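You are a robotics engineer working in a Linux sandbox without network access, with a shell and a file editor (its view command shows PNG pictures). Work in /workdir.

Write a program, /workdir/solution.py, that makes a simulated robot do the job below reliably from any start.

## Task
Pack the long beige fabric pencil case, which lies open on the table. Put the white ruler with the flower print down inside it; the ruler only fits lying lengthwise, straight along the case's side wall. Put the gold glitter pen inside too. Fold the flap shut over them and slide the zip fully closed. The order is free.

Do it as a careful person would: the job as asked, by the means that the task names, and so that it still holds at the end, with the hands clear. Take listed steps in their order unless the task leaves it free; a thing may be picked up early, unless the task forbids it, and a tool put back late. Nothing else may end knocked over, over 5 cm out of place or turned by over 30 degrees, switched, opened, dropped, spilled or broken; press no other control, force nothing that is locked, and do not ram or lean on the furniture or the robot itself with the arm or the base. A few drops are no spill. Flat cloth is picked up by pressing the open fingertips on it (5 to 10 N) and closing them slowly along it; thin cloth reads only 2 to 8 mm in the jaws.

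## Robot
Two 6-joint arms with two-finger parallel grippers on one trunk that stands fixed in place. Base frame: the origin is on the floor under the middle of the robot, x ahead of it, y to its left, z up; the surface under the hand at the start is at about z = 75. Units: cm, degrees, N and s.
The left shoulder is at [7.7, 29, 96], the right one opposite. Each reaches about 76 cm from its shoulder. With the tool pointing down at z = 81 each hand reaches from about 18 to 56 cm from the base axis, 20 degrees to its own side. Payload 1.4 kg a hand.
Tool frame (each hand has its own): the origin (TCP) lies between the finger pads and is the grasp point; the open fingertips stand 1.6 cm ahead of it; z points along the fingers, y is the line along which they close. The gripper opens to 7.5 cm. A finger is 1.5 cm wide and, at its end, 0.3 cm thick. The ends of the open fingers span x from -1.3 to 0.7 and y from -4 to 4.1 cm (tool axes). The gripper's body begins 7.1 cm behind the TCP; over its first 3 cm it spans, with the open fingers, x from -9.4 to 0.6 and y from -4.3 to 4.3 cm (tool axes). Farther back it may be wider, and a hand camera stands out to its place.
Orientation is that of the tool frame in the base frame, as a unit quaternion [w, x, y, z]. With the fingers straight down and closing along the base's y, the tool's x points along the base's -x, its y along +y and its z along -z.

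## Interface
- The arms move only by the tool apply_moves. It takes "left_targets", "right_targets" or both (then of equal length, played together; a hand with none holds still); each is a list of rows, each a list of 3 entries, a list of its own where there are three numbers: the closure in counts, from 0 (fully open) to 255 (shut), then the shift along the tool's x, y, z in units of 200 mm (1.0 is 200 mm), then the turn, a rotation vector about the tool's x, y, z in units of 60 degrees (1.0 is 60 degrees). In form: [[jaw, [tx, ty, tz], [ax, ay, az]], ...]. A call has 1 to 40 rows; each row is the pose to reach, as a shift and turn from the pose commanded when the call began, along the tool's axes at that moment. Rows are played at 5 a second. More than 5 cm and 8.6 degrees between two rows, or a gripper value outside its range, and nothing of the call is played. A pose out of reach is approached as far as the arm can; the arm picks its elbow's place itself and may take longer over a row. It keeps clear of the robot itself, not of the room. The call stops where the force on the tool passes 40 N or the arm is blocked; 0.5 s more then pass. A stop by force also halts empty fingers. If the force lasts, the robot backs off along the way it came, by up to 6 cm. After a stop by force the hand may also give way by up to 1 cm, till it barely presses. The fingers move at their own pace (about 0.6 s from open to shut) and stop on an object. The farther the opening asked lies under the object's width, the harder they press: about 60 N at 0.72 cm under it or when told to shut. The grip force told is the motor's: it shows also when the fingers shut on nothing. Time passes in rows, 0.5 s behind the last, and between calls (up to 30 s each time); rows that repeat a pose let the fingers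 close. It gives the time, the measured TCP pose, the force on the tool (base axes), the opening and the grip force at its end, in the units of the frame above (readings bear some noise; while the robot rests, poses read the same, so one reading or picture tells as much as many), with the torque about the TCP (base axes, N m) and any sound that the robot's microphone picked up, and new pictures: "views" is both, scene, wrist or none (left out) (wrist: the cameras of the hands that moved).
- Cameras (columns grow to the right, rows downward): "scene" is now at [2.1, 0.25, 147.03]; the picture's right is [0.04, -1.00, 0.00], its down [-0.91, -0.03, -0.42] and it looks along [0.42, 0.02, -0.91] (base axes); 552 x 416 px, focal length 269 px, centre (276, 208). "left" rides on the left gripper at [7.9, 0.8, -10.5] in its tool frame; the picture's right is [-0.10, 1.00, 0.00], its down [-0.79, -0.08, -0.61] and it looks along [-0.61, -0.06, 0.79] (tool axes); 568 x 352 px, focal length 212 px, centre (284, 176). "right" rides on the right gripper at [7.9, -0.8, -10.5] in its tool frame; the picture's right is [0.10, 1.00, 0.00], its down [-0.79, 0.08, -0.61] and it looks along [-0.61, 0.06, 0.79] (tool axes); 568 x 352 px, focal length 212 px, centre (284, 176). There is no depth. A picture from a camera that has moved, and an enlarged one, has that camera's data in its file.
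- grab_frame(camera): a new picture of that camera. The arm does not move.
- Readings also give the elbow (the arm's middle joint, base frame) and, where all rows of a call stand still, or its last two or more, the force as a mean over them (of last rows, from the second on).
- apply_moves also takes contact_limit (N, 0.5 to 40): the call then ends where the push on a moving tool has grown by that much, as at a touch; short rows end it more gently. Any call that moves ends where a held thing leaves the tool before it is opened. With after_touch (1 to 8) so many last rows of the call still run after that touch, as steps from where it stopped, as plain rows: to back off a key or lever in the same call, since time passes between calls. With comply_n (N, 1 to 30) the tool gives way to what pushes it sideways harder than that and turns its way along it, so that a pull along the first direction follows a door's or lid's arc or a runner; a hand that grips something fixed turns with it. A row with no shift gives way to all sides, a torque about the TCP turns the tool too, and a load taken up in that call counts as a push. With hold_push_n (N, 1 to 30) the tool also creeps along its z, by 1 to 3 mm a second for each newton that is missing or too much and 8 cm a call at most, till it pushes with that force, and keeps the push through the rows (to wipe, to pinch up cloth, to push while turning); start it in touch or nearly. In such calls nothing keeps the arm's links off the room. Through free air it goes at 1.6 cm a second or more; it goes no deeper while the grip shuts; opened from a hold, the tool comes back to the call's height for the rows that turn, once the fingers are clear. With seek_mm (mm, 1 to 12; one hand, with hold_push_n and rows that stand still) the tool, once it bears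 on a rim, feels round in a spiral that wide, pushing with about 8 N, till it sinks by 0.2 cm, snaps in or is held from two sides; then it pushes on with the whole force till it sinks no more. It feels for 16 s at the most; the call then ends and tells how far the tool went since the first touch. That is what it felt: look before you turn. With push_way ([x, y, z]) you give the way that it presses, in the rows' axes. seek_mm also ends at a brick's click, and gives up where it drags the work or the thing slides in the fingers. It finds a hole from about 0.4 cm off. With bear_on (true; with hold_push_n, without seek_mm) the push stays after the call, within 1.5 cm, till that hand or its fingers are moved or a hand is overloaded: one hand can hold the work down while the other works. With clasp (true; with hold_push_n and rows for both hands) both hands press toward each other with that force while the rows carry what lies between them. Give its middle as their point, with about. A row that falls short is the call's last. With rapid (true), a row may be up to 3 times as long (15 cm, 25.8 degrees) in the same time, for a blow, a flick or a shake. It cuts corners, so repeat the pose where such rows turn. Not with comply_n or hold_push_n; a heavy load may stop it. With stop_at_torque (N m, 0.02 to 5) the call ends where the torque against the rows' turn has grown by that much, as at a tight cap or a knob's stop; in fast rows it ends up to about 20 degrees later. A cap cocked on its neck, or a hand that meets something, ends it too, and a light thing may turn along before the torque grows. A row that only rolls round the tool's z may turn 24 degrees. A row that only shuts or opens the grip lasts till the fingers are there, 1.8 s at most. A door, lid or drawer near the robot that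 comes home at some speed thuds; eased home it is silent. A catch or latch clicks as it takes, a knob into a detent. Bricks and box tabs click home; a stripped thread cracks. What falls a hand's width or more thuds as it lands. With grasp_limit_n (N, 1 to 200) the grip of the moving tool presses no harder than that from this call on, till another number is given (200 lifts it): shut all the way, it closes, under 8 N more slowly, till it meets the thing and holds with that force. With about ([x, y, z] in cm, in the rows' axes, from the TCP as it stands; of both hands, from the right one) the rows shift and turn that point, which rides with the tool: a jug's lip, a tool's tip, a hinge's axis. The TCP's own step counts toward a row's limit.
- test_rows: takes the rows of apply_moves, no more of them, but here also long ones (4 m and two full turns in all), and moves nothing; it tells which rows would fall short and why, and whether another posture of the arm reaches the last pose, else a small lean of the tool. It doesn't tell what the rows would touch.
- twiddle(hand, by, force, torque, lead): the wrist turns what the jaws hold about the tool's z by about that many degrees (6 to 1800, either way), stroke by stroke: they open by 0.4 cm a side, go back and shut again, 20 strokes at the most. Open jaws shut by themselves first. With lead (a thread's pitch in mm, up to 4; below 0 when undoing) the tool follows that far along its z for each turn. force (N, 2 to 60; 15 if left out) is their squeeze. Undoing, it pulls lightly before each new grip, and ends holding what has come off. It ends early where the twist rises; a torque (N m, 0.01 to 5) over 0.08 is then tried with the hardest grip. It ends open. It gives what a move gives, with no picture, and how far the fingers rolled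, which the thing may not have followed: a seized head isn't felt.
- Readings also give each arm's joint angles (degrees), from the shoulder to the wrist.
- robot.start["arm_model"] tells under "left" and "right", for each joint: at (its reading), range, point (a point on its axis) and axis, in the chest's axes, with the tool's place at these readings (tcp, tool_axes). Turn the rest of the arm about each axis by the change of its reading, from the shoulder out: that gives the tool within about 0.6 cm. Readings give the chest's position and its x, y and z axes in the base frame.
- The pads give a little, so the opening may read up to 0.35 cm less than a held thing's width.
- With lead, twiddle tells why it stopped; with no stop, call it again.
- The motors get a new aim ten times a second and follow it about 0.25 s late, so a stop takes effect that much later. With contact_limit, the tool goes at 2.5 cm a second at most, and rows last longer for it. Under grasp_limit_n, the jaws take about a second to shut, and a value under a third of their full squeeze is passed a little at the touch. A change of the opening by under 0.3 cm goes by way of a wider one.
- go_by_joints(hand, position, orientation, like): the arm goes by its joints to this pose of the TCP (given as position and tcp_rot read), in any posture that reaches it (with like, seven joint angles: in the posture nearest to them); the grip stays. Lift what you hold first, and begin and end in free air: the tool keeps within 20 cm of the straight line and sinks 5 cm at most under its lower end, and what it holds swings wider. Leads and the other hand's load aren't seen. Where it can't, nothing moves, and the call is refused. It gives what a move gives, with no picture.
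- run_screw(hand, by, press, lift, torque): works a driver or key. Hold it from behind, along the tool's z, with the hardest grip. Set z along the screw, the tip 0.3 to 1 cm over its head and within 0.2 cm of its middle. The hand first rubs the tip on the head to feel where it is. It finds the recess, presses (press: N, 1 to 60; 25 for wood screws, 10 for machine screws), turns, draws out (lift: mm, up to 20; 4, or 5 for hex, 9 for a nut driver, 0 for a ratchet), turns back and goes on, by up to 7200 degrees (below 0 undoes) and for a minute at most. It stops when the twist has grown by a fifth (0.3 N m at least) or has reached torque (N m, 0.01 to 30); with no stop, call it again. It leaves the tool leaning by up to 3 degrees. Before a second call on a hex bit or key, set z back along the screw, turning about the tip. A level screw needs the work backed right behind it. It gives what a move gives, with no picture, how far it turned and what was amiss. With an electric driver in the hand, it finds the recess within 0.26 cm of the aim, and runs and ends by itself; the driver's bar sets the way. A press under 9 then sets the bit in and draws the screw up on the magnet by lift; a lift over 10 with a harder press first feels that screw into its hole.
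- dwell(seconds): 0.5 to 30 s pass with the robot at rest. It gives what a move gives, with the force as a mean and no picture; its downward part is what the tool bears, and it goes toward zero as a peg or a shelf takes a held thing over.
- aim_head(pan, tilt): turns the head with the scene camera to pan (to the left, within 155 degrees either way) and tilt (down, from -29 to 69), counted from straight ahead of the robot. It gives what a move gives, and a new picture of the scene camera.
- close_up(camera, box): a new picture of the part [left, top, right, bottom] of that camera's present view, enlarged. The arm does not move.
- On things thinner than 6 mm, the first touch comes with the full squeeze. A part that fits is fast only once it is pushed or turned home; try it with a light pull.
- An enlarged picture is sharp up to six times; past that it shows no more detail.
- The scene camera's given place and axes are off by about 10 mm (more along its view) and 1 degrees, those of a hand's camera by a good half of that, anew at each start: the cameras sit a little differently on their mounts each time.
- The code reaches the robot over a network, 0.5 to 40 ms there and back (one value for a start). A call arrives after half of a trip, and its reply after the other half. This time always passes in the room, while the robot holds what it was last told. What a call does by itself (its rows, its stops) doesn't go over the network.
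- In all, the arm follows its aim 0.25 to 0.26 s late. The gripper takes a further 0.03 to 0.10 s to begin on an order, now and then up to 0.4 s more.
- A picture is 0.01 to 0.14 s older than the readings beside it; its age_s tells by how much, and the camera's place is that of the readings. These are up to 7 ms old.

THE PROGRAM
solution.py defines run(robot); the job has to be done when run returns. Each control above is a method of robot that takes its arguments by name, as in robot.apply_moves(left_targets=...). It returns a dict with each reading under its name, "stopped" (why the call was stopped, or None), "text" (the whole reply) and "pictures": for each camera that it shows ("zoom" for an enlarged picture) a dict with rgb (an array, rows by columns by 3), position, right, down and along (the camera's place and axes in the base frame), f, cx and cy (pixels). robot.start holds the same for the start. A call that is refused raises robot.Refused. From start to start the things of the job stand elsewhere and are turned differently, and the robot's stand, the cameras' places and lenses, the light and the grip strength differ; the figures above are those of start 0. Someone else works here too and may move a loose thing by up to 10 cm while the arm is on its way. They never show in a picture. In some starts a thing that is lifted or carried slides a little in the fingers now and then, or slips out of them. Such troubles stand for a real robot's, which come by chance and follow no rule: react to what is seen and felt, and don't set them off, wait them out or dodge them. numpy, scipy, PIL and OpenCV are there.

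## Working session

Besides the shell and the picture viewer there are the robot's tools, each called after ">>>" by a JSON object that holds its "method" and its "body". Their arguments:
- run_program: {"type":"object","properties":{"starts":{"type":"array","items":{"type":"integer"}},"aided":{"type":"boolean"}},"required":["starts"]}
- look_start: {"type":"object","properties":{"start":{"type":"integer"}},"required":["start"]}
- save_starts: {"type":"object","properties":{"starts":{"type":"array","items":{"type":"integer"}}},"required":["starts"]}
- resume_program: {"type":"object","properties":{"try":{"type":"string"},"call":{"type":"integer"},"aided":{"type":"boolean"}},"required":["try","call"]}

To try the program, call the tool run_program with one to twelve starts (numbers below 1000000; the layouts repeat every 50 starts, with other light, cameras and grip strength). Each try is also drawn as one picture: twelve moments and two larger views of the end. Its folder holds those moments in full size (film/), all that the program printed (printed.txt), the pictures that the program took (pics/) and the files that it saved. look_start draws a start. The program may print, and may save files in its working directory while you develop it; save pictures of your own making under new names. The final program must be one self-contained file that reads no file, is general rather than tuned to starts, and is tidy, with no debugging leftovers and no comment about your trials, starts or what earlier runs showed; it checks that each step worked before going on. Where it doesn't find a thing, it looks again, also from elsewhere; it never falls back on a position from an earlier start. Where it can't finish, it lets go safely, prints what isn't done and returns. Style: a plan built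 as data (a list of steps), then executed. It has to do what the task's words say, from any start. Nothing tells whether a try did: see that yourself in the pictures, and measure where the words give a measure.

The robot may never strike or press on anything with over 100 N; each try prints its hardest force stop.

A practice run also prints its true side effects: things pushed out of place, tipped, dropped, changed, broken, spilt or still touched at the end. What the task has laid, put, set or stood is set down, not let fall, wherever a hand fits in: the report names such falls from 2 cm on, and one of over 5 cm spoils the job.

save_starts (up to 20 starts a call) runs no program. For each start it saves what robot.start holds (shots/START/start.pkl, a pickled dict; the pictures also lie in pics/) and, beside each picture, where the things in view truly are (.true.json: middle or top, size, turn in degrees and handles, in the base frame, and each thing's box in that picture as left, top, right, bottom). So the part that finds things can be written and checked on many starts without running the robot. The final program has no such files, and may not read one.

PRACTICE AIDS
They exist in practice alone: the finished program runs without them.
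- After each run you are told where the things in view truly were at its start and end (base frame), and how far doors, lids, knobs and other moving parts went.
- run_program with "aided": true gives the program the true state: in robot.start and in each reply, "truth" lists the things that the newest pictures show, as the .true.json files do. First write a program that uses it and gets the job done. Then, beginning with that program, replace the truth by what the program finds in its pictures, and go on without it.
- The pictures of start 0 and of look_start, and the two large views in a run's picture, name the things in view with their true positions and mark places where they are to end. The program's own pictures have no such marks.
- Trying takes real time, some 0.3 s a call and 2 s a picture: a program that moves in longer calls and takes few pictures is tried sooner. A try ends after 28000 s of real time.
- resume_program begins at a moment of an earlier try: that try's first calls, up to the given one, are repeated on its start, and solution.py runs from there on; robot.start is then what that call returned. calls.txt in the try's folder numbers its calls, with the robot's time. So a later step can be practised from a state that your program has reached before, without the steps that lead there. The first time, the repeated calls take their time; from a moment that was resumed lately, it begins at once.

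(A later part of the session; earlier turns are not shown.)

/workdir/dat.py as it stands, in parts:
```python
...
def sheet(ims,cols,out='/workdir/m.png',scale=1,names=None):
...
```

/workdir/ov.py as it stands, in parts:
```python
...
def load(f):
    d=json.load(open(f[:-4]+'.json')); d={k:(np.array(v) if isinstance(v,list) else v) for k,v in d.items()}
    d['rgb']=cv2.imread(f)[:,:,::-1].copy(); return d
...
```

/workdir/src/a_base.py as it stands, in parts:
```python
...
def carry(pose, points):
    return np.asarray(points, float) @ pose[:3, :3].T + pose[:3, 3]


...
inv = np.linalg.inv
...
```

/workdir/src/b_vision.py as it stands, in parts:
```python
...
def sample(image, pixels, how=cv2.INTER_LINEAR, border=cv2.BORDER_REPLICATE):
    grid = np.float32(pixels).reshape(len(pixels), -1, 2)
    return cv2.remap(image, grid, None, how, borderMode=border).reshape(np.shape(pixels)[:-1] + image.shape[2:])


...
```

```bash
cd /workdir && cat src/c_arm.py src/d_find.py
```

```text
from b_vision import *


class Trouble(Exception):
    """A step went wrong in a way that a new try may mend."""


def require(condition, trouble):
    if not condition:
        raise Trouble(trouble)


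class Arm:
    """One arm. Its poses are true ones: those of the joint readings plus their measured offsets."""

    PLAY = np.array([0.22, 0.56, 0.40, 0.22, 0.27, 0.26])
    HOUSING = np.array([[x, y, z] for x, z in ((-9.4, -7.1), (0.6, -7.1), (7, -8), (10.5, -10)) for y in (-4.3, 0, 4.3)])

    def __init__(self, robot, side):
        self.robot, self.side, self.reply = robot, side, robot.start
        self.offsets, self.mount = np.zeros(6), MOUNTS[side]
        self.jaw = 0
        self.load, self.held, self.width = None, None, None
        self.forget_command()
        self.goal = self.pose

    def forget_command(self):
        self.command, self.slack, self.drift = self.read, np.zeros(6), np.zeros(6)

    @property
    def read(self):
        w, x, y, z = self.reply[self.side + '_tcp_rot']
        return frame(self.reply[self.side + '_position'], Rotation.from_quat([x, y, z, w]).as_matrix())

    @property
    def angles(self):
        return solve(self.side, self.read)

    @property
    def pose(self):
        return place(self.side, self.angles + self.offsets)

    @property
    def gap(self):
        return self.reply[self.side + '_finger_gap']

    @property
    def holds(self):
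        return self.load is not None and abs(self.gap - self.width) < min(0.4, 0.6 * self.width)

    def joints(self, pose):
        return solve(self.side, pose) - self.offsets

    def ease(self, poses):
        """The room (up to 20) that these poses leave to the joints' limits and the trunk; -inf if it is too little."""
        q = np.array([self.joints(pose) for pose in poses])
        trunk = min((carry(pose, [WRIST, self.mount[:3, 3]])[:, 0] - [21, 19]).min() for pose in poses)
        room = min(q[:, 2].min() - 31, 165 - q[:, 2].max(), ([88, 88, 118] - abs(q[:, 3:])).min(), 4 * trunk)
        return min(room, 20) if room >= 4 else -np.inf

    def height(self, pose):
        """How high over the desk the lowest part of the hand and its load is in this pose."""
        parts = [self.HOUSING, fingers(self.gap)] + ([carry(self.held, CORNERS[self.load])] if self.load else [])
        return carry(pose, np.vstack(parts))[:, 2].min() - DESK

    def send(self, commands, **options):
        """Plays the commanded poses as rows."""
        for first in range(0, len(commands), 40):
            part = commands[first:first + 40]
            steps = [inv(self.command) @ pose for pose in part]
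            rows = [[self.jaw, (step[:3, 3] / 20).tolist(), (rotation_vector(step) / 60).tolist()] for step in steps]
            self.reply = self.robot.apply_moves(**{self.side + '_targets': rows}, **options)
            self.command = part[-1]
            if self.reply['stopped'] or 'out of reach' in self.reply['text']:
                print('   >>', self.reply['stopped'], [l[:230] for l in self.reply['text'].split('\n') if 'reach' in l])  # DEV
                self.forget_command()
                distance, angle = apart(self.read, commands[-1])
                if self.reply['stopped'] or distance > 2 or angle > 5:
                    self.goal = self.pose
                    raise Trouble(f'the {self.side} arm stopped short: {self.reply["stopped"] or "out of reach"}')

    def follow(self, path, free=True):
        """Follows the poses, leading each joint by its friction. In free air it learns what lag is left."""
        q, commands, last = self.angles, [], self.command
        for pose in path:
            before, q = q, self.joints(pose)
            self.slack = np.clip(self.slack + np.sign(q - before) * np.maximum(abs(q - before) - 0.06, 0) / 0.08, -1, 1)
            command = place(self.side, q + self.PLAY * self.slack + self.drift)
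            commands += between(last, command, 4.8, 8.4)
            last = command
        self.goal = path[-1]
        self.send(commands)
        if free:
            self.drift += np.clip(np.where(abs(self.slack) > 0.9, 0.6, 0.3) * (q - self.angles), -0.5, 0.5)

    def line(self, *poses, step=2.0, free=True):
        """Goes straight from pose to pose."""
        self.follow([p for a, b in zip((self.goal,) + poses, poses) for p in between(a, b, step, 3 * step)], free)

    def miss(self):
        """Where the fingertips are, from where they should be."""
        return carry(self.pose, [0, 0, TIP]) - carry(self.goal, [0, 0, TIP])

    def correct(self, within=0.12):
        """Corrects until the fingertips are this near to where they should be."""
        for _ in range(3):
            if norm(self.miss()) > within or apart(self.pose, self.goal)[1] > 4 * within:
                self.follow([self.goal])

    def settle(self, pose, within=0.12, step=2.0):
        self.line(pose, step=step)
        self.correct(within)

    def press(self, depth, limit):
        """Goes down, by the limit at most, until the command lies this deep under what the fingertips meet."""
        while self.miss()[2] < depth - 0.1 and limit > 0:
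            step = min(depth - self.miss()[2], limit)
            self.line(shift(z=-step) @ self.goal, step=0.5, free=False)
            limit -= step

    def travel(self, pose):
        """A long move: the TCP goes straight while the joints turn evenly, and nothing swings lower than at the ends."""
        here, q0, q1 = self.pose, solve(self.side, self.pose), solve(self.side, pose)
        count = int(max(apart(here, pose)[0] / 3.5, abs(q1 - q0).max() / 6)) + 1
        path = []
        for t in np.linspace(0, 1, count + 1)[1:-1]:
            on_way = frame(here[:3, 3] + t * (pose[:3, 3] - here[:3, 3]), place(self.side, q0 + t * (q1 - q0))[:3, :3])
            path.append(shift(z=(1 - t) * self.height(here) + t * self.height(pose) - self.height(on_way)) @ on_way)
        self.follow(path + [pose])

    def park(self):
        """Goes out to its own side, clear of the desk, the other arm and the scene camera's view."""
        sign = SIDES[self.side]
        pose = shift(20, 50 * sign, 94) @ turn(z=45 * sign) @ hand(0, 0, 0)
        if apart(self.pose, pose)[0] > 5:
            self.aim_jaws(7.5)
            self.travel(pose)

    def aim_jaws(self, gap):
        """Sets the opening that the next move will ask for."""
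        self.jaw = int(round(255 * (1 - min(gap, 7.5) / 7.5)))

    def grip(self, gap, force=None):
        """Sets the jaws to this opening; a force limits how hard they then press."""
        self.aim_jaws(gap)
        self.send([self.command] * 3, **({'grasp_limit_n': force} if force else {}))

    def picture(self):
        return self.robot.grab_frame(camera=self.side)['pictures'][self.side]

    def look(self, box=None):
        """The hand camera's view, or a close-up of it, without the gripper and its load."""
        picture = self.robot.close_up(camera=self.side, box=box)['pictures']['zoom'] if box else self.picture()
        return hand_view(picture, self.pose, self.mount, self.gap)
from c_arm import *
from scipy.optimize import least_squares


def best(ways):
    """The way with the highest rating, which is its first entry."""
    return max(ways, key=lambda way: way[0])


def heading(pose):
    return np.degrees(np.arctan2(pose[1, 0], pose[0, 0]))


def level(pose):
    """The pose without its tilt."""
    return shift(*pose[:3, 3]) @ turn(z=heading(pose))


class Job:
    """What is known of the robot and of the things on the desk."""

    def __init__(self, robot):
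        self.robot = robot
        self.arms = [Arm(robot, side) for side in SIDES]
        self.loose = ['case', 'ruler', 'pen']
        self.places = {}
        self.scene, self.scene_error = None, np.eye(4)
        self.zip_left = 16.0

    def other(self, arm):
        return self.arms[1 - self.arms.index(arm)]


def box_around(view, points, margin, least):
    """The part of the picture around these points, for a close-up at least this many pixels wide."""
    pixels, size = view.project(points), np.array(view.tone.shape[::-1])
    half = size * np.clip(max(np.ptp(pixels, axis=0) / size) * margin, least / size[0], 1) / 2
    middle = np.clip((pixels.min(0) + pixels.max(0)) / 2, half, size - half)
    return np.r_[middle - half, middle + half].astype(int).tolist()


def find_on_desk(job, view, name):
    """The thing's place in the scene camera's view, checked in a close-up, or None."""
    yaws = np.arange(0, 360, 6) if name == 'case' else np.arange(0, 180, 4)
    if name == 'case' and name in job.places:
        yaws = heading(job.places[name]) + np.arange(-60, 61, 6)
    for shape in SHAPES[name]:
        rough = [p for y in (-30, 0, 30) for p in rough_places(view, shape, shift(42, y, DESK), (20, 15), yaws, 3, 0.3)]
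        found = []
        for score, guess in sorted(rough, key=lambda p: -p[0])[:3]:
            box = box_around(view, carry(guess, CORNERS[name]), 1.6, 110)
            close = View(job.robot.close_up(camera='scene', box=box)['pictures']['zoom'])
            quality, pose = refine(close, shape, guess, [1, 1, 0.01, 0.01, 0.01, 4])
            found.append((quality + score, pose))
            if quality + score > 1.7:
                break
        print('survey', name, [round(f[0], 2) for f in found])  # DEV
        rating, pose = best(found)
        if rating > 1.4:
            return pose
    return None


def survey(job):
    """Finds the things that lie on the desk with the scene camera, turning the head if one is missing."""
    for arm in job.arms:
        arm.park()
    found = {}
    for pan, tilt in ((0, 62), (25, 55), (-25, 55)):
        view = View(job.robot.aim_head(pan=pan, tilt=tilt)['pictures']['scene'])
        job.scene = job.scene if pan else view
        for name in job.loose:
            if found.get(name) is None:
                found[name] = find_on_desk(job, view, name)
            if found[name] is not None:
                view.hide(carry(found[name], CORNERS[name]), 1)
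                job.places[name] = job.scene_error @ found[name]
        missing = [name for name in job.loose if found[name] is None]
        if not missing:
            return
    raise Trouble(f'the {missing[0]} is not seen on the desk')


def viewpoints(arm, case, count=5):
    """Poses that show the arm the whole case, with joint angles as unlike as can be."""
    poses = [shift(*case[:3, 3]) @ turn(x, y) @ turn(z=z) @ hand(-3.5, 0, 14.5)
             for x in range(-45, 46, 15) for y in range(-45, 46, 15) for z in range(0, 360, 30) if np.hypot(x, y) < 55]
    poses = [pose for pose in poses if arm.height(pose) > 9.5 and arm.ease([pose]) > 10]
    require(poses, f'the {arm.side} hand can get no view of the case')
    angles = np.array([arm.joints(pose) for pose in poses]) * [1, 1, 1, 1, 1, 0.5]
    chosen = [int(np.argmin([pose[2, 2] for pose in poses]))]
    while len(chosen) < count:
        chosen.append(int(norm(angles[:, None] - angles[chosen], axis=2).min(1).argmax()))
    return [poses[k] for k in sorted(chosen, key=lambda k: angles[k, 5])]


def calibrate(job):
    """Measures the hand cameras' places and the joints' offsets from views of the case, and the case's place."""
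    shots = []
    for arm in job.arms:
        for pose in viewpoints(arm, job.places['case']):
            arm.travel(pose)
            shots.append((arm, arm.angles, arm.picture()))
        arm.park()
        arm.mount, quality = find_mount(arm.side, [picture for owner, _, picture in shots if owner is arm])
        print('mount', round(quality, 2))  # DEV
        require(quality > 0.6, f'the {arm.side} camera does not show its fingers')

    def sightings(case, offsets, spread, span):
        for arm, angles, picture in shots:
            k = job.arms.index(arm)
            tool = place(arm.side, angles + offsets[k])
            quality, pose = search(hand_view(picture, tool, arm.mount, 7.5), OPEN_CASE, case, spread, span)
            yield quality, k, angles, inv(tool) @ pose

    def misses(x):
        case = guess @ shift(*x[12:14]) @ turn(z=x[14])
        for quality, k, angles, seen in found:
            miss = shift(z=-2) @ inv(case) @ place(job.arms[k].side, angles + x[6 * k:6 * k + 6]) @ seen @ shift(z=2)
            yield np.r_[miss[:3, 3] / 0.2, rotation_vector(miss) / [1.2, 0.7, 0.4]] * np.clip(5 * quality - 3.5, 0.05, 1)

    ends = [job.places['case'] @ turn(z=z) for z in (0, 180)]
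    found, guess = max(((list(sightings(case, np.zeros((2, 6)), [2, 2, 1, 3, 3, 4], 5)), case) for case in ends),
                       key=lambda pair: sum(sighting[0] for sighting in pair[0]))
    prior = np.r_[np.tile([0.8, 1.8, 2.0, 2.3, 1.2, 2.0], 2), 1.5, 1.5, 2.0]
    for again in (True, False):
        x = least_squares(lambda x: np.r_[np.ravel(list(misses(x))), x / prior], np.zeros(15), loss='soft_l1').x
        case, offsets = guess @ shift(*x[12:14]) @ turn(z=x[14]), x[:12].reshape(2, 6)
        print('calibration', x.round(1), 'q', np.round([f[0] for f in found], 2), 'res', np.sqrt(np.mean(np.square(list(misses(x))), 1)).round(1))  # DEV
        if again:
            found = list(sightings(case, offsets, [0.5, 0.5, 0.5, 2, 2, 1.5], 0.6))
    require(np.median([sighting[0] for sighting in found]) > 0.8 and np.median(np.abs(list(misses(x)))) < 1.5,
            'the views of the case do not agree')
    job.scene_error = shift(*case[:3, 3] - guess[:3, 3])
    job.places = {name: job.scene_error @ pose for name, pose in job.places.items()} | {'case': case}
    for arm, own in zip(job.arms, offsets):
        arm.offsets = own
        arm.goal = arm.pose


def sight(job, arm, name, span=3.0):
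    """Takes the thing's place from the hand's camera. Returns the view and the shape that fits."""
    view = arm.look()
    if arm.load:
        view.hide(carry(arm.pose @ arm.held, CORNERS[arm.load]), 8)
    found = []
    for shape in SHAPES[name]:
        found.append((*search(view, shape, job.places[name], [1, 1, 0.25, 0.7, 0.7, 3], span), shape))
        if found[-1][0] > 0.85:
            break
    quality, pose, shape = best(found)
    dev_sight(job, arm, name, view, quality, pose, shape)  # DEV
    require(quality > 0.7, f'the {name} is not where it was')
    job.places[name] = level(pose)
    return view, shape


def measure_load(arm, viewer, spread):
    """Measures, with the viewer's camera, how the thing lies in the arm's hand."""
    view = viewer.look()
    if viewer is not arm:
        view.hide(carry(arm.pose, fingers(arm.gap)))
    quality, pose = refine(view, SHAPES[arm.load][0], arm.pose @ arm.held, spread, 20)
    dev_load(arm, view, quality, pose)  # DEV
    require(quality > 0.6, f'the {arm.load} is not seen in the hand')
    arm.held = inv(arm.pose) @ pose
```

```bash
cd /workdir && cat src/e_carry.py src/f_pack.py
```

```text
from d_find import *

CARRY_HEIGHT = 7.0
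PITCHES = (-10, 0, 10, 20, 30)
Grasp = collections.namedtuple('Grasp', 'along opening width force')
GRASPS = {'ruler': Grasp(0.0, 4.7, 3.0, 18), 'pen': Grasp(-4.5, 3.5, 1.0, 25)}


def clearance(job, points):
    """How far the points stay from the case and its open flap."""
    local = carry(inv(job.places['case']), points)
    return norm(np.maximum(np.maximum([-9.2, -4.0, -1.0] - local, local - [9.2, 2.4, 4.8]), 0), axis=1).min()


def room_around(job, name, pose):
    """How far a thing in this pose is from the other things, seen from above."""
    def axis(pose):
        return carry(pose, np.outer(np.linspace(-8, 8, 9), [1, 0, 0]))[:, :2]

    return min(norm(axis(pose)[:, None] - axis(job.places[other]), axis=2).min() for other in job.loose if other != name)


def rate_pick(job, arm, name, lying, along, pitch):
    """How well the arm can grip a thing that lies so, at this point along it and with the hand pitched so."""
    poses = [lying @ hand(along - back, 0, z, pitch) for back, z in ((0, 0), (0, -1), (2, 4), (3, 10))]
    if clearance(job, carry(poses[0], np.vstack([fingers(GRASPS[name].opening), arm.HOUSING]))) < 0.15:
        return -np.inf
    return arm.ease(poses) - abs(pitch) / 2


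def pick(job, arm, name, flip, along, pitch):
    """Grips the thing across its width with the fingertips on the desk, and lifts it."""
    grasp = GRASPS[name]
    job.places[name] = job.places[name] @ turn(z=flip)

    def above(z, back=0):
        return job.places[name] @ hand(along - back, 0, z, pitch)

    arm.aim_jaws(7.5)
    arm.travel(above(10, 3))
    sight(job, arm, name, 5)
    arm.settle(above(3.5, 2))
    sight(job, arm, name)
    require(apart(arm.goal, above(3.5, 2))[0] < 1.5, f'the {name} has moved')
    arm.aim_jaws(grasp.opening)
    arm.settle(above(1.5))
    arm.line(above(-0.4), step=0.6, free=False)
    arm.press(0.7, 1.5)
    arm.grip(0, grasp.force)
    require(abs(arm.gap - grasp.width) < 0.4, f'the fingers missed the {name}')
    arm.load, arm.held, arm.width = name, inv(hand(along, 0, 0, pitch)), arm.gap
    note(job, 'gripped', arm)  # DEV
    arm.follow(between(arm.goal, above(1.2), 0.7, 5) + between(above(1.2), above(CARRY_HEIGHT), 2, 5))
    note(job, 'lifted', arm)  # DEV
    require(arm.holds, f'the {name} slipped out')


def clutter(job, spot):
    """How much the colours vary where a thing would lie at this spot."""
    points = carry(inv(job.scene_error) @ spot, np.mgrid[-10:11, -4:5, 0:1].reshape(3, -1).T)
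    colours = sample(job.scene.soft, job.scene.project(points))
    return abs(colours - np.median(colours, 0)).max()


def set_down(job, arm, rate=lambda spot: 0):
    """Lays what the hand holds on a bare part of the desk."""
    name = arm.load

    def rated(spot, lean):
        pose = spot @ turn(x=lean) @ inv(arm.held)
        pose = shift(z=-arm.height(pose)) @ pose
        ease = arm.ease([pose, shift(z=CARRY_HEIGHT) @ pose])
        if ease < 0 or clearance(job, carry(pose, arm.HOUSING)) < 1:
            return -np.inf, spot, pose
        return ease + rate(spot) - clutter(job, spot) / 3 - apart(pose, arm.pose)[0] / 4, spot, pose

    lean = min((0, 65, -65), key=lambda lean: (turn(x=lean) @ inv(arm.held))[2, 2])
    spots = [shift(x, y, DESK) @ turn(z=z) for x in range(34, 47, 4) for y in range(-28, 29, 4) for z in range(0, 360, 30)]
    rating, spot, pose = best(rated(spot, lean) for spot in spots if room_around(job, name, spot) > 9)
    print('set down', name, round(rating) if rating > -1e9 else rating, spot[:2, 3], round(heading(spot)), lean)  # DEV
    require(rating > -np.inf, f'there is no place to lay the {name}')
    arm.travel(shift(z=CARRY_HEIGHT) @ pose)
    arm.line(shift(z=0.5) @ pose)
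    arm.press(0.4, 2.5)
    arm.load, job.places[name] = None, spot
    arm.grip(arm.gap + 1.5)
    arm.line(shift(z=CARRY_HEIGHT + 2) @ pose)
    arm.park()


def choose_way(job, name, puts):
    """The best of the puts (rating, arm, pitch, ...), with the end to pick the thing by.

    Where none goes with the way the thing lies, the thing is first laid where one does.
    """
    def rated(lying):
        return best((put[0] + rate_pick(job, put[1], name, lying @ turn(z=flip), GRASPS[name].along, put[2])
                     - abs(heading(lying @ turn(z=flip))) / 30, flip, put) for put in puts for flip in (0, 180))

    puts = [put for put in puts if put[0] > -np.inf]
    require(puts, 'the case is out of reach')
    if rated(job.places[name])[0] == -np.inf:
        rating, arm, *way = best((rate_pick(job, arm, name, job.places[name] @ turn(z=flip), along, pitch) - abs(along),
                                  arm, flip, along, pitch)
                                 for arm in job.arms for flip in (0, 180) for along in (0, -3, 3, -5.5, 5.5) for pitch in PITCHES)
        print('relay', name, rating, arm.side, way)  # DEV
        require(rating > -np.inf, f'the {name} is out of reach')
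        pick(job, arm, name, *way)
        set_down(job, arm, lambda spot: rated(spot)[0])
    rating, flip, put = rated(job.places[name])
    print(name, 'plan', round(rating), flip, put[1].side, put[2:])  # DEV
    return flip, *put[1:]


def on_edge(giver):
    """From the ruler's frame to one whose z runs across its face toward the hand that takes it from the giver."""
    return shift(z=0.1) @ turn(x=90 * SIDES[giver.side])


def face_grip(pitch):
    return hand(-4, 0, 0.35, pitch)


def meeting_place(job, giver, gives, taker, takes):
    """Where both hands, gripping so, can hold the ruler: near where it lies, and over the bare desk."""
    def rated(pose):
        near = norm(pose[:2, 3] - job.places['ruler'][:2, 3]) / 3 + 3 * max(9 - room_around(job, 'ruler', pose), 0)
        grips = [(giver, [pose @ gives, pose @ gives @ shift(x=1, z=-9)]), (taker, [pose @ takes, pose @ takes @ shift(z=-8)])]
        if min(carry(poses[0], arm.HOUSING)[:, 2].min() for arm, poses in grips) < DESK + 6.5:
            return -np.inf, pose
        return min(arm.ease(poses) for arm, poses in grips) - near, pose

    rating, pose = best(rated(shift(x, y, DESK + z) @ turn(z=yaw) @ turn(y=-tilt) @ turn(x=-roll * SIDES[giver.side]))
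                        for z in (8.5, 12) for x in (42, 37, 47) for y in range(-30, 31, 6) for yaw in (0, -20, 20)
                        for tilt in (0, -15, 15) for roll in (45, 33, 57))
    print('meeting', rating, pose[:3, 3], rotation_vector(pose).round(), 'room', room_around(job, 'ruler', pose))  # DEV
    require(rating > -np.inf, 'the hands can not meet')
    return pose


def take_ruler(job, giver, flip, pitch, taker_pitch):
    """Picks the ruler up by its edges and passes it to the other hand, which grips its faces."""
    taker, takes = job.other(giver), on_edge(giver) @ face_grip(taker_pitch)
    meeting = meeting_place(job, giver, hand(0, 0, 0, pitch), taker, takes)
    waiting, sign = meeting @ takes @ shift(z=-8), SIDES[taker.side]
    waiting[1, 3] = sign * max(sign * waiting[1, 3], sign * job.places['ruler'][1, 3] + 24, sign * meeting[1, 3] + 18)
    taker.aim_jaws(2.5)
    if taker.ease([waiting]) > 0:
        taker.travel(waiting)
    pick(job, giver, 'ruler', flip, 0, pitch)
    giver.travel(meeting @ inv(giver.held))
    measure_load(giver, giver, [1, 0.03, 0.2, 0.3, 4, 0.3])
    taker.travel(giver.pose @ giver.held @ takes @ shift(z=-8))
    giver.reply = taker.reply
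    require(giver.holds, 'the ruler slipped out')
    grip = giver.pose @ giver.held @ takes
    taker.settle(grip @ shift(z=-2.5), 0.3)
    taker.settle(grip, step=1.0)
    note(job, 'met', giver)  # DEV
    taker.grip(0.9)
    with contextlib.suppress(Trouble):
        taker.grip(0, 25)
    if taker.gap > 0.3:
        taker.grip(0)
    require(0.05 < taker.gap < 0.3, 'the second hand missed the ruler')
    taker.load, taker.held, taker.width = 'ruler', inv(takes), taker.gap
    giver.load = None
    giver.grip(6)
    note(job, 'taken', taker)  # DEV
    giver.aim_jaws(7.5)
    giver.line(giver.goal @ shift(z=-4), giver.goal @ shift(x=1, z=-9))
    taker.reply = giver.reply
    measure_load(taker, giver, [1, 0.6, 0.3, 1, 1, 4])
    giver.park()
    return taker
from e_carry import *


def slot(case, roll, flip):
    """The middle of the case's opening, leaning by the roll."""
    return case @ shift(0, -0.97, 3.5) @ turn(x=-roll) @ turn(z=flip)


def ruler_path(case, roll, flip):
    """Poses of the ruler on edge: one end dips in and slides home, the other follows, and it goes down."""
    floor = -3.05 / np.cos(np.radians(roll))
    corners = ((-7.2, 5.0, 10), (-7.2, 1.5, 10), (-7.2, -0.9, 10), (-8.45, -0.9, 10), (-8.5, -0.9, 0), (-8.3, floor, 0))
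    return [slot(case, roll, flip) @ shift(x, 0, z) @ turn(y=-tilt) @ shift(8.2, 0, 1.55) for x, z, tilt in corners]


def pen_path(case, roll, flip):
    """Poses of the pen, gripped near its high end, on the way down until the low end is just over the floor."""
    return [slot(case, roll, flip) @ shift(-4.5, 0, z) @ turn(y=11) @ shift(4.5, 0, -0.55) for z in (7.5, 3.8, 1.8, -0.1)]


def put_in(job, arm, path, roll, opening):
    """Brings the load along the path into the case, lets go of it there and draws the fingers out."""
    name = arm.load
    arm.travel(path()[0])
    sight(job, arm, 'case')
    _, over, *way, down = path()
    arm.settle(over, 0.2)
    note(job, 'over', arm)  # DEV
    for poses in (way, [down]):
        arm.line(*poses, step=0.7, free=False)
        note(job, 'in', arm)  # DEV
        require(arm.holds, f'the {name} slipped out')
        require(arm.miss()[2] < 0.7, f'the {name} does not go in')
    arm.load = None
    arm.grip(opening)
    out = slot(job.places['case'], roll, 0)[:3, 2]
    arm.line(shift(*3 * out) @ arm.goal, step=0.6, free=False)
    arm.aim_jaws(7.5)
    arm.line(shift(*7 * out) @ arm.goal)
    note(job, 'let go', arm, name)  # DEV
    arm.park()
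    job.loose.remove(name)


def pack_ruler(job):
    """Puts the ruler into the case on its edge, leaning so that it lies down on its print where the arms allow."""
    def puts(giver):
        for (roll, cost), flip, pitch in itertools.product(((-18, 0), (-10, 2), (-28, 5), (10, 2)), (0, 180), (15, 5, 25, 35)):
            ease = job.other(giver).ease([pose @ face_grip(pitch) for pose in ruler_path(job.places['case'], roll, flip)])
            print_up = SIDES[giver.side] * np.cos(np.radians(flip)) * roll < 0
            yield ease - cost - abs(pitch - 15) / 3 - 30 * print_up, roll, flip, pitch

    ways = [(rating, giver, pitch, *put) for giver in job.arms for rating, *put in [best(puts(giver))] for pitch in PITCHES]
    end, giver, pitch, roll, flip, taker_pitch = choose_way(job, 'ruler', ways)
    taker = take_ruler(job, giver, end, pitch, taker_pitch)
    put_in(job, taker, lambda: [pose @ inv(taker.held @ on_edge(giver)) for pose in ruler_path(job.places['case'], roll, flip)],
           roll, 0.8)


def pack_pen(job):
    """Lowers the pen into the case, one end first."""
    def puts(arm, pitch):
        for (roll, cost), flip in itertools.product(((-20, 0), (-10, 3), (-28, 3), (0, 7), (10, 12)), (0, 180)):
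            poses = [pose @ hand(along, 0, 0, pitch) for pose in pen_path(job.places['case'], roll, flip)]
            yield arm.ease(poses) - cost, arm, pitch, roll, flip

    along = GRASPS['pen'].along
    end, arm, pitch, roll, flip = choose_way(job, 'pen', [best(puts(arm, pitch)) for arm in job.arms for pitch in PITCHES])
    pick(job, arm, 'pen', end, along, pitch)
    put_in(job, arm, lambda: [pose @ inv(arm.held) for pose in pen_path(job.places['case'], roll, flip)], roll, 1.6)
```

```bash
cd /workdir && cat src/g_close.py src/h_run.py src/z_dev.py; cat lg.py
```

```text
from f_pack import *

NIB = [0.45, 0, TIP]
SLIDER_END = 8.55


class Station:
    """The hand, and the way to hold it, that best reach some spots on the case."""

    def __init__(self, job, spots):
        def rated(arm, flip, pitch, lean):
            self.stance = turn(x=lean) @ turn(z=flip) @ hand(NIB[0], 0, 0, pitch)
            return arm.ease([self.at(*spot) for spot in spots]) - abs(pitch) / 2 - abs(lean), arm, self.stance

        self.job = job
        ways = itertools.product(job.arms, (0, 180), (0, -10, 10, 20, 30), (0, -8, 8, -15, 15))
        self.rating, self.arm, self.stance = best(rated(*way) for way in ways)

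    def at(self, x, y, z):
        """The tool's pose that puts the lowest point of its fingertips at this spot of the case."""
        return self.job.places['case'] @ shift(x, y, z) @ self.stance

    def spot(self):
        """Where on the case the fingertips are."""
        return carry(inv(self.job.places['case']) @ self.arm.pose, NIB)

    def go_over(self, x, y):
        """Brings the open hand over this spot, and looks at the case from there."""
        self.arm.travel(self.at(x, y, 7))
        sight(self.job, self.arm, 'case', 1)


def inspect_case(job, arm):
    """Looks at the whole case from above, and tells whether its flap is shut."""
    def rated(flip, pitch, lean):
        pose = job.places['case'] @ shift(0, -1, 2) @ turn(x=lean) @ turn(z=flip) @ hand(0, 0, 0, pitch) @ shift(x=2.5, z=-10.5)
        return arm.ease([pose]) - abs(pitch) / 4 - abs(lean) / 2 - abs(arm.joints(pose)[5] - arm.angles[5]) / 30, pose

    rating, pose = best(rated(*way) for way in itertools.product((0, 180), (0, 15, 30, 45), (0, -15, 15, -30, 30)))
    print('overview', rating)  # DEV
    require(rating > -np.inf, 'the case is out of reach')
    job.other(arm).park()
    arm.aim_jaws(7.5)
    arm.travel(pose)
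    view, shape = sight(job, arm, 'case', 5)
    flap, cover = (np.median(sample(view.tone, view.project(carry(job.places['case'], prism(range(-6, 7), [(y, 4.05)])))))
                   for y in (-0.85, 0.95))
    print('flap', shape is SHUT_CASE, round(flap / cover, 2))  # DEV
    return shape is SHUT_CASE and flap > 0.7 * cover


def fold_flap(job):
    """Sweeps the flap up by closing the fingers round the case, then presses it down."""
    station = Station(job, [(0, -1, 1.2), (0, -1, 7)])
    arm, at = station.arm, station.at
    print('station', station.rating, arm.side, rotation_vector(station.stance).round())  # DEV
    require(station.rating > -np.inf, 'the case is out of reach')
    inspect_case(job, arm)
    station.go_over(0, -0.9)
    arm.settle(at(0, -0.9, 5.5))
    arm.line(at(0, -0.9, 1.5), step=1.0)
    for gap, y in ((6.8, -0.7), (6.1, -0.45), (5.4, -0.2), (5.4, 0)):
        arm.aim_jaws(gap)
        arm.line(at(0, y, 1.5), free=False)
    arm.grip(0, 10)
    note(job, 'squeezed', arm)  # DEV
    arm.grip(6.5)
    arm.line(at(0, 0, 6), step=1.0)
    arm.grip(0)
    arm.settle(at(0, -1.7, 6))
    arm.line(at(0, -1.5, 4.6), at(0, -1.1, 3.4), step=0.5, free=False)
    note(job, 'pressed', arm)  # DEV
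    arm.line(at(0, -1.1, 7), step=1.0, free=False)
    require(inspect_case(job, arm), 'the flap is not shut')


def pinch_slider(station, x):
    """Pinches the slider, which is near this x, with the fingertips just clear of the fabric."""
    arm, at = station.arm, station.at
    for offset in (0, -0.6, 0.6, -1.2, 1.2):
        arm.aim_jaws(1.8)
        arm.settle(at(x + offset, 0, 5.3))
        arm.line(at(x + offset, 0, 3.7), step=0.5, free=False)
        arm.press(0.6, 1.0)
        top = station.spot()[2]
        height = top + 0.33
        for _ in range(4):
            arm.line(at(x + offset, 0, height), free=False)
            arm.grip(0, 30)
            rise = station.spot()[2] - top
            print(f'  pinch {offset} top {top:.2f} rise {rise:.2f} gap {arm.gap:.2f}')  # DEV
            if rise > 0.24 and 0.25 < arm.gap < 0.8:
                return
            arm.grip(1.8)
            if 0.24 < rise < 0.45:
                break
            height += 0.36 - rise
    raise Trouble('the fingers do not get hold of the slider')


def weave(station):
    """The grain of the fabric beside the zip, as the hand's camera shows it, laid out along the case."""
    arm, case, x = station.arm, station.job.places['case'], station.spot()[0]
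    ahead = np.sign(station.stance[0, 0])
    view = arm.look()
    view = arm.look(box_around(view, carry(case, prism((x - 1.5 * ahead, x + 7 * ahead), [(-2, 4), (2, 4)])), 1.0, 110))
    pixels = view.project(carry(case, np.mgrid[-14:14:0.04, -1.8:1.8:0.04, 4.05:5].transpose(1, 2, 3, 0)[:, :, 0]))
    tone = cv2.GaussianBlur(sample(view.tone, pixels), (0, 0), 0.8)
    grain = np.clip(tone - cv2.GaussianBlur(tone, (1, 0), sigmaX=0.1, sigmaY=5), -4, 4) * view.sees(pixels)
    grain[:, 33:57] = grain[:120] = grain[-120:] = 0
    dev_weave(station, view, grain)  # DEV
    return np.float32(grain)


def slippage(before, after, reach):
    """How far the case has slid along itself between two views of its weave."""
    scores = cv2.matchTemplate(np.pad(after, ((12, int(reach / 0.04)), (8, 8))), before, cv2.TM_CCORR)
    print(f'    peak {scores.max() / scores.std():.1f}')  # DEV
    return (scores.max(1).argmax() - 12) * 0.04


def draw_slider(job, station, until):
    """Draws the slider along in stages, bearing down on it so that the case stays put.

    It goes on until that much of the zip is left, or the slider meets its stop. Tells whether it did that.
    """
    arm, at = station.arm, station.at
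    station.go_over(SLIDER_END - job.zip_left, 0)
    pinch_slider(station, SLIDER_END - job.zip_left)
    arm.line(shift(z=-1.5) @ arm.pose, step=0.5, free=False)
    for _ in range(10):
        before, start, stage = weave(station), station.spot(), np.clip(job.zip_left - until, 1.2, 3.0)
        arm.line(shift(*job.places['case'][:3, :2] @ [stage, -0.5 * start[1]]) @ arm.goal, step=0.5, free=False)
        dragged = slippage(before, weave(station), stage + 0.5)
        job.places['case'] = job.places['case'] @ shift(x=dragged)
        job.zip_left -= station.spot()[0] - start[0]
        note(job, f'pull left {job.zip_left:.2f} dragged {dragged:.2f} spot {station.spot()}', arm)  # DEV
        stopped = job.zip_left < 0.4 and dragged > 0.3 and arm.gap > 0.2
        if stopped or dragged > 0.7 or arm.gap < 0.2 or job.zip_left < until:
            break
    job.zip_left = max(job.zip_left, 0)
    x, y, z = station.spot()
    arm.line(at(x + 0.1, y, z + 0.2), step=0.5, free=False)
    if dragged > 0.7 and not stopped:
        arm.line(at(x - dragged, y, z + 0.2), step=0.5, free=False)
    arm.grip(1.8)
    arm.line(shift(z=3) @ arm.goal, step=1.0, free=False)
    note(job, 'zipped', arm)  # DEV
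    return stopped


def close_zip(job):
    """Closes the zip, in two stretches where no one way to hold the hand reaches all of it."""
    for _ in range(4):
        for until in (-1.5, 5, 8):
            ends = np.linspace(SLIDER_END - job.zip_left, SLIDER_END - until, 3)
            station = Station(job, [(x, 0, 2.5) for x in ends] + [(x, 0, 7) for x in ends[::2]])
            if station.rating > -np.inf:
                break
        print('station', station.rating, until, station.arm.side, rotation_vector(station.stance).round())  # DEV
        require(station.rating > -np.inf, 'the zip is out of reach')
        if not inspect_case(job, station.arm):
            fold_flap(job)
        elif draw_slider(job, station, until):
            require(inspect_case(job, station.arm), 'the flap is not shut')
            return
    raise Trouble('the slider does not go all the way')
from g_close import *


def clear_hands(job):
    """Lays down what the hands still hold, and takes them away from the things."""
    for arm in job.arms:
        arm.reply = job.robot.dwell(seconds=0.5)
        arm.load = arm.load if arm.holds else None
    for arm in sorted(job.arms, key=lambda arm: arm.load is not None):
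        with contextlib.suppress(Trouble):
            if arm.height(arm.pose) < 13:
                if not arm.load:
                    arm.grip(arm.gap + 1)
                arm.goal = arm.pose
                arm.line(arm.goal @ shift(z=-5), step=1.0, free=False)
        with contextlib.suppress(Trouble):
            arm.line(shift(z=max(CARRY_HEIGHT - arm.height(arm.goal), 0)) @ arm.goal)
        if arm.load:
            set_down(job, arm)
        arm.park()


PLAN = [('find the case, the ruler and the pen', survey, 3),
        ('measure the arms against the case', calibrate, 4),
        ('put the ruler into the case', pack_ruler, 25),
        ('put the pen into the case', pack_pen, 15),
        ('fold the flap shut', fold_flap, 4),
        ('close the zip', close_zip, 8),
        ('take the hands away', clear_hands, 3)]


def attempt(job, task, step, tries):
    """Does a step; after a trouble it clears the hands, looks at the desk anew and tries again."""
    for count in range(tries):
        try:
            if count:
                clear_hands(job)
                survey(job)
            step(job)
            return True
        except (Trouble, job.robot.Refused) as trouble:
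            print(f'Trying to {task}: {trouble}')
            say(f'[{job.arms[0].reply["t"]:.0f}|{job.arms[1].reply["t"]:.0f}] {step.__name__}: {str(trouble)[:100]}'); dev_trouble(job)  # DEV
    return False


def run(robot):
    job = Job(robot)
    dev_start(job)  # DEV
    for index, (task, step, tries) in enumerate(PLAN):
        if not attempt(job, task, step, tries):
            attempt(job, *PLAN[-1])
            print('Not done:', '; '.join(task for task, _, _ in PLAN[index:-1]))
            dev_end(job)  # DEV
            return
    print('The ruler and the pen are in the case, and its zip is closed.')
    dev_end(job)  # DEV
import pickle
np.set_printoptions(precision=2,suppress=True,linewidth=170)
NAMES={'ruler':'floral ruler','pen':'glitter pen','case':'pencil case'}
KNOWN={}; LOG=[]
say=print
def print(*a):
    with open('log.txt','a') as f: say(*a,file=f)
def truth(job):
    r=job.robot.test_rows(left_targets=[[0,[0,0,0],[0,0,0]]]); now={}
    for t in r.get('truth') or []:
        if 'top' not in t: now[t['name']]=t
    KNOWN.update(now); return now
def true_case():
    c=KNOWN['pencil case']; return shift(*c['centre'])@turn(z=c['yaw'])@shift(z=-2)
def centre(job,name): return np.array([0,0,{'ruler':.1,'pen':.55,'case':2}[name]])
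def note(job,tag,arm,name=None):
    T=truth(job); name=name or arm.load; s=f"  [{arm.reply['t']:.0f}s] {tag} {arm.side[0]} gap {arm.gap:.2f} miss {arm.miss()}"
    if 'pencil case' in KNOWN:
        C=true_case()
        if name and NAMES[name] in T:
            t=T[NAMES[name]]; s+=f" | {name} in case {carry(inv(C),t['centre'])} z{np.array(t['foot_top_z'])-75} yaw {(t['yaw']-KNOWN['pencil case']['yaw']+90*(name=='ruler')+90)%180-90:.0f} tilt {t['tilt']}"
            if arm.load: s+=f" err(tool) {carry(inv(arm.pose),t['centre'])-carry(arm.held,centre(job,name))}"
        if 'pencil case' in T:
            c=T['pencil case']; d=inv(job.places['case'])@C; s+=f" | case {d[:3,3]} {rotation_vector(d)[2]:.0f} t{c['tilt']}"
        s+=''.join(f" {n[12:]} {T[n]['now']}" for n in ('pencil case flap','pencil case zip') if n in T)
    print(s)
def dev_draw(view,shape,pose,tag):
    rel=inv(view.pose)@pose; P,n=outline(view,rel,shape,.4); u=view.pixels(carry(rel,P)); im=view.rgb.astype(np.uint8)[:,:,::-1].copy()
    for p,k,o in zip(u,n,view.sees(u)):
        if o: cv2.line(im,tuple((p*16).astype(int)),tuple(((p+k*2.5)*16).astype(int)),(0,255,0),1,cv2.LINE_AA,4)
    cv2.imwrite(f'v{len(LOG):02d}_{tag}.jpg',im)
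def dev_sight(job,arm,name,view,quality,pose,shape):
    T=truth(job); t=T.get(NAMES[name]); d=inv(job.places[name])@pose
    print(f"  sight {name} {arm.side[0]} q {quality:.2f} change {d[:3,3]} {rotation_vector(d)}",'err '+str(carry(inv(pose),t['centre'])-centre(job,name)) if t else '')
    dev_draw(view,shape,pose,name)
    LOG.append(dict(kind='sight',name=name,side=arm.side,rgb=view.rgb.astype(np.uint8),cam=view.pose,f=view.f,tool=arm.pose,gap=arm.gap,load=arm.load,held=arm.held,guess=job.places[name],pose=pose,truth=T))
def dev_load(arm,view,quality,pose):
    job=JOB[0]
    T=truth(job); t=T.get(NAMES[arm.load]); d=inv(arm.pose@arm.held)@pose
    print(f"  load {arm.side[0]} q {quality:.2f} change {d[:3,3]} {rotation_vector(d)}",'err '+str(carry(inv(pose),t['centre'])-centre(job,arm.load)) if t else '')
    dev_draw(view,SHAPES[arm.load][0],pose,'load')
    LOG.append(dict(kind='load',name=arm.load,side=arm.side,rgb=view.rgb.astype(np.uint8),cam=view.pose,f=view.f,tool=arm.pose,gap=arm.gap,held=arm.held,pose=pose,truth=T))
def dev_end(job):
    pickle.dump(LOG,open('log.pkl','wb'))
    job.robot.aim_head(pan=150,tilt=-20)

JOB=[]
def dev_start(job): JOB.append(job)
def dev_trouble(job):
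    T=truth(job)
    if 'pencil case' in KNOWN:
        for n in ('ruler','pen'):
            if NAMES[n] in T and n in job.loose:
                t=T[NAMES[n]]; print(f"    {n} at {np.array(t['centre'])} in case {carry(inv(true_case()),t['centre'])} z{np.array(t['foot_top_z'])-75} yaw {(t['yaw']-KNOWN['pencil case']['yaw']+90*(n=='ruler')+90)%180-90:.0f} tilt {t['tilt']}")
def dev_weave(st,view,grain):
    LOG.append(dict(kind='weave',rgb=view.rgb.astype(np.uint8),cam=view.pose,f=view.f,centre=view.centre,tool=st.arm.pose,case=st.job.places['case'],grain=np.float16(grain),gap=st.arm.gap))
import sys,re
for d in sys.argv[2:]:
    print('==',d)
    for l in open(d+'/log.txt'):
        if re.search(sys.argv[1],l):
            l=re.sub(r'\s+',' ',l); l=re.sub(r'\[ ','[',l); l=re.sub(r' \]',']',l); l=re.sub(r'(\d\.\d\d)\d+',r'\1',l); print(l[:210])
```

```bash
cd /workdir && ls runs | tail -30; ls runs/024* ; cat dat.py; cat t7.py
```

```text
018_start100
019_start100
020_start101
020_start102
020_start103
020_start104
020_start105
020_start106
020_start107
020_start108
020_start109
020_start110
020_start111
020_start112
021_start103
021_start106
021_start111
022_start102
022_start104
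022_start108
022_start109
023_start102
023_start104
023_start109
024_start102
024_start103
024_start104
024_start106
024_start109
024_start111
runs/024_start102:
calls.txt
film
film.png
log.pkl
log.txt
pics
printed.txt
solution.py
v00_ruler.jpg
v01_ruler.jpg
v02_load.jpg
v03_load.jpg
v04_case.jpg
v05_pen.jpg
v06_pen.jpg
v07_case.jpg
v08_case.jpg
v09_case.jpg
v10_case.jpg
v11_case.jpg
v12_case.jpg
v25_case.jpg

runs/024_start103:
calls.txt
film
film.png
log.pkl
log.txt
pics
printed.txt
solution.py
v00_ruler.jpg
v01_ruler.jpg
v02_load.jpg
v03_load.jpg
v04_case.jpg
v05_pen.jpg
v06_pen.jpg
v07_case.jpg
v08_case.jpg
v09_case.jpg
v10_case.jpg
v11_case.jpg
v12_case.jpg
v19_case.jpg
v20_case.jpg
v21_case.jpg
v22_case.jpg
v23_case.jpg
v24_case.jpg
v25_case.jpg
v26_case.jpg
v27_case.jpg
v28_case.jpg
v29_case.jpg
v30_case.jpg
v31_case.jpg
v32_case.jpg

runs/024_start104:
calls.txt
film
film.png
log.pkl
log.txt
pics
printed.txt
solution.py
v00_ruler.jpg
v01_ruler.jpg
v02_load.jpg
v03_load.jpg
v04_case.jpg
v05_pen.jpg
v06_pen.jpg
v07_case.jpg
v08_case.jpg
v09_case.jpg
v10_case.jpg
v11_case.jpg
v12_case.jpg
v25_case.jpg
v26_case.jpg
v27_case.jpg
v28_case.jpg
v29_case.jpg
v30_case.jpg
v32_case.jpg
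v33_case.jpg
v34_case.jpg
v35_case.jpg
v38_case.jpg
v39_case.jpg
v40_case.jpg
v41_case.jpg
v42_case.jpg
v43_case.jpg
v46_case.jpg
v47_case.jpg
v48_case.jpg
v49_case.jpg

runs/024_start106:
calls.txt
film
film.png
log.pkl
log.txt
pics
printed.txt
solution.py
v00_ruler.jpg
v01_ruler.jpg
v02_load.jpg
v03_load.jpg
v04_case.jpg
v05_pen.jpg
v06_pen.jpg
v07_case.jpg
v08_case.jpg
v09_case.jpg
v10_case.jpg
v11_case.jpg
v12_case.jpg
v27_case.jpg

runs/024_start109:
calls.txt
film
film.png
log.pkl
log.txt
pics
printed.txt
solution.py
v00_ruler.jpg
v01_ruler.jpg
v02_ruler.jpg
v03_ruler.jpg
v04_load.jpg
v05_load.jpg
v06_case.jpg
v07_pen.jpg
v08_pen.jpg
v09_case.jpg
v10_case.jpg
v11_case.jpg
v12_case.jpg
v13_case.jpg
v14_case.jpg
v15_case.jpg
v16_case.jpg
v31_case.jpg
v32_case.jpg
v35_case.jpg

runs/024_start111:
calls.txt
film
film.png
log.pkl
log.txt
pics
printed.txt
solution.py
v00_ruler.jpg
v01_ruler.jpg
v02_load.jpg
v03_load.jpg
v04_case.jpg
v05_pen.jpg
v06_pen.jpg
v07_case.jpg
v08_case.jpg
v09_case.jpg
v10_case.jpg
v11_case.jpg
v12_case.jpg
v19_case.jpg
v20_case.jpg
v31_case.jpg
import pickle,glob,sys,numpy as np,cv2
sys.path.insert(0,'/workdir/src')
def data(s): return pickle.load(open(sorted(glob.glob(f'/workdir/runs/0*_start{s}/data.pkl'))[-1],'rb'))
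def sheet(ims,cols,out='/workdir/m.png',scale=1,names=None):
    ims=[cv2.resize(np.ascontiguousarray(i),None,fx=scale,fy=scale,interpolation=cv2.INTER_AREA) for i in ims]
    h=max(i.shape[0] for i in ims); w=max(i.shape[1] for i in ims); M=np.zeros(((len(ims)+cols-1)//cols*h,cols*w,3),np.uint8)
    for k,i in enumerate(ims):
        if i.ndim==2: i=np.dstack([i]*3)
        i=i[:,:,::-1].copy()
        if names: cv2.putText(i,str(names[k]),(3,12),0,.42,(0,255,0),1)
        M[k//cols*h:k//cols*h+i.shape[0],k%cols*w:k%cols*w+i.shape[1]]=i
    cv2.imwrite(out,M)
from dat import *
from b_vision import *
ims=[];names=[]
for s in (101,102,104,105,108,109,110,112):
    L=pickle.load(open(f'runs/020_start{s}/log.pkl','rb')); C=[e for e in L if e['kind']=='sight' and e['name']=='case']
    plan=[l for l in open(f'runs/020_start{s}/log.txt') if l.startswith('ruler plan')][0].split(')')[1]
    for k in (1,3,4):
        if k>=len(C): ims.append(np.zeros((10,10,3),np.uint8)); names.append(''); continue
        e=C[k]; g=np.mgrid[-5:5:0.05,-12:12:0.05]; P=np.dstack([g[1],-g[0],np.full(g[0].shape,3.5)])
        c=carry(inv(e['cam'])@e['pose'],P); u=c[...,:2]/c[...,2:]*e['f']+[283.5,175.5]
        ims.append(sample(e['rgb'],u,border=cv2.BORDER_CONSTANT)); names.append(f'{s} {k} {plan.strip()}')
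sheet(ims,3,names=names,scale=.9)
```

```bash
cd /workdir && cat > t9.py <<'EOF'
from dat import *
from b_vision import *
ims=[];names=[]
for s in (102,103,104,106,109,111):
    L=pickle.load(open(f'runs/024_start{s}/log.pkl','rb')); C=[e for e in L if e['kind']=='sight' and e['name']=='case']
    for k in (5,6,len(C)-1):
        e=C[k]; g=np.mgrid[-3.5:3.5:0.04,-11.5:11.5:0.04]; P=np.dstack([g[1],-g[0],np.full(g[0].shape,4.2)])
        c=carry(inv(e['cam'])@e['pose'],P); u=c[...,:2]/c[...,2:]*e['f']+[283.5,175.5]
        z=e['truth'].get('pencil case zip',{}).get('now')
        ims.append(sample(e['rgb'],u,border=cv2.BORDER_CONSTANT)); names.append(f'{s} {k} zip {z}')
sheet(ims,3,names=names,scale=.9)
EOF
python t9.py; python lg.py 'pinch|pull|zipped|station|peak' runs/024_start102 | head -40
```

```text
== runs/024_start102
station 20.0 left [0. 180. 0.] 
station 20.0 -1.5 left [0. 180. 0.] 
 pinch 0 top 3.90 rise 0.35 gap 0.43 
 peak 8.0 
 [213s] pull left 13.97 dragged 0.40 spot [-5.59 0.08 3.99] l gap 0.42 miss [-0.34 -0.59 1.23] | case [-0.09 -0.55 0.13] -0 t0 flap -0.0 zip 13.92 
 peak 9.2 
 [215s] pull left 10.94 dragged 0.04 spot [-2.56 0.04 3.96] l gap 0.42 miss [-0.31 -0.52 1.19] | case [-0.08 -0.64 0.13] -0 t0 flap -0.0 zip 10.86 
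 peak 9.2 
 [217s] pull left 8.18 dragged 0.16 spot [0.2 -0.01 3.93] l gap 0.43 miss [-0.32 -0.61 1.17] | case [-0.1 -0.67 0.13] -0 t0 flap -0.0 zip 8.09 
 peak 9.8 
 [220s] pull left 5.48 dragged 0.44 spot [2.9 -0.1 3.91] l gap 0.43 miss [-0.17 -0.54 1.15] | case [-0.27 -0.74 0.13] -1 t0 flap -0.0 zip 5.34 
 peak 10.0 
 [222s] pull left 2.63 dragged 0.04 spot [5.75 -0.14 3.89] l gap 0.43 miss [-0.15 -0.68 1.13] | case [-0.22 -0.69 0.13] -1 t0 flap -0.0 zip 2.46 
 peak 10.4 
 [224s] pull left 0.20 dragged 0.32 spot [8.18 -0.17 3.87] l gap 0.43 miss [-0.19 -0.95 1.1] | case [-0.27 -0.76 0.13] -1 t0 flap -0.0 zip -0.0 
 [228s] zipped l gap 1.87 miss [-0.05 -0.12 0.11] | case [-0.18 -0.71 0.13] -0 t0 flap -0.0 zip -0.0 
```

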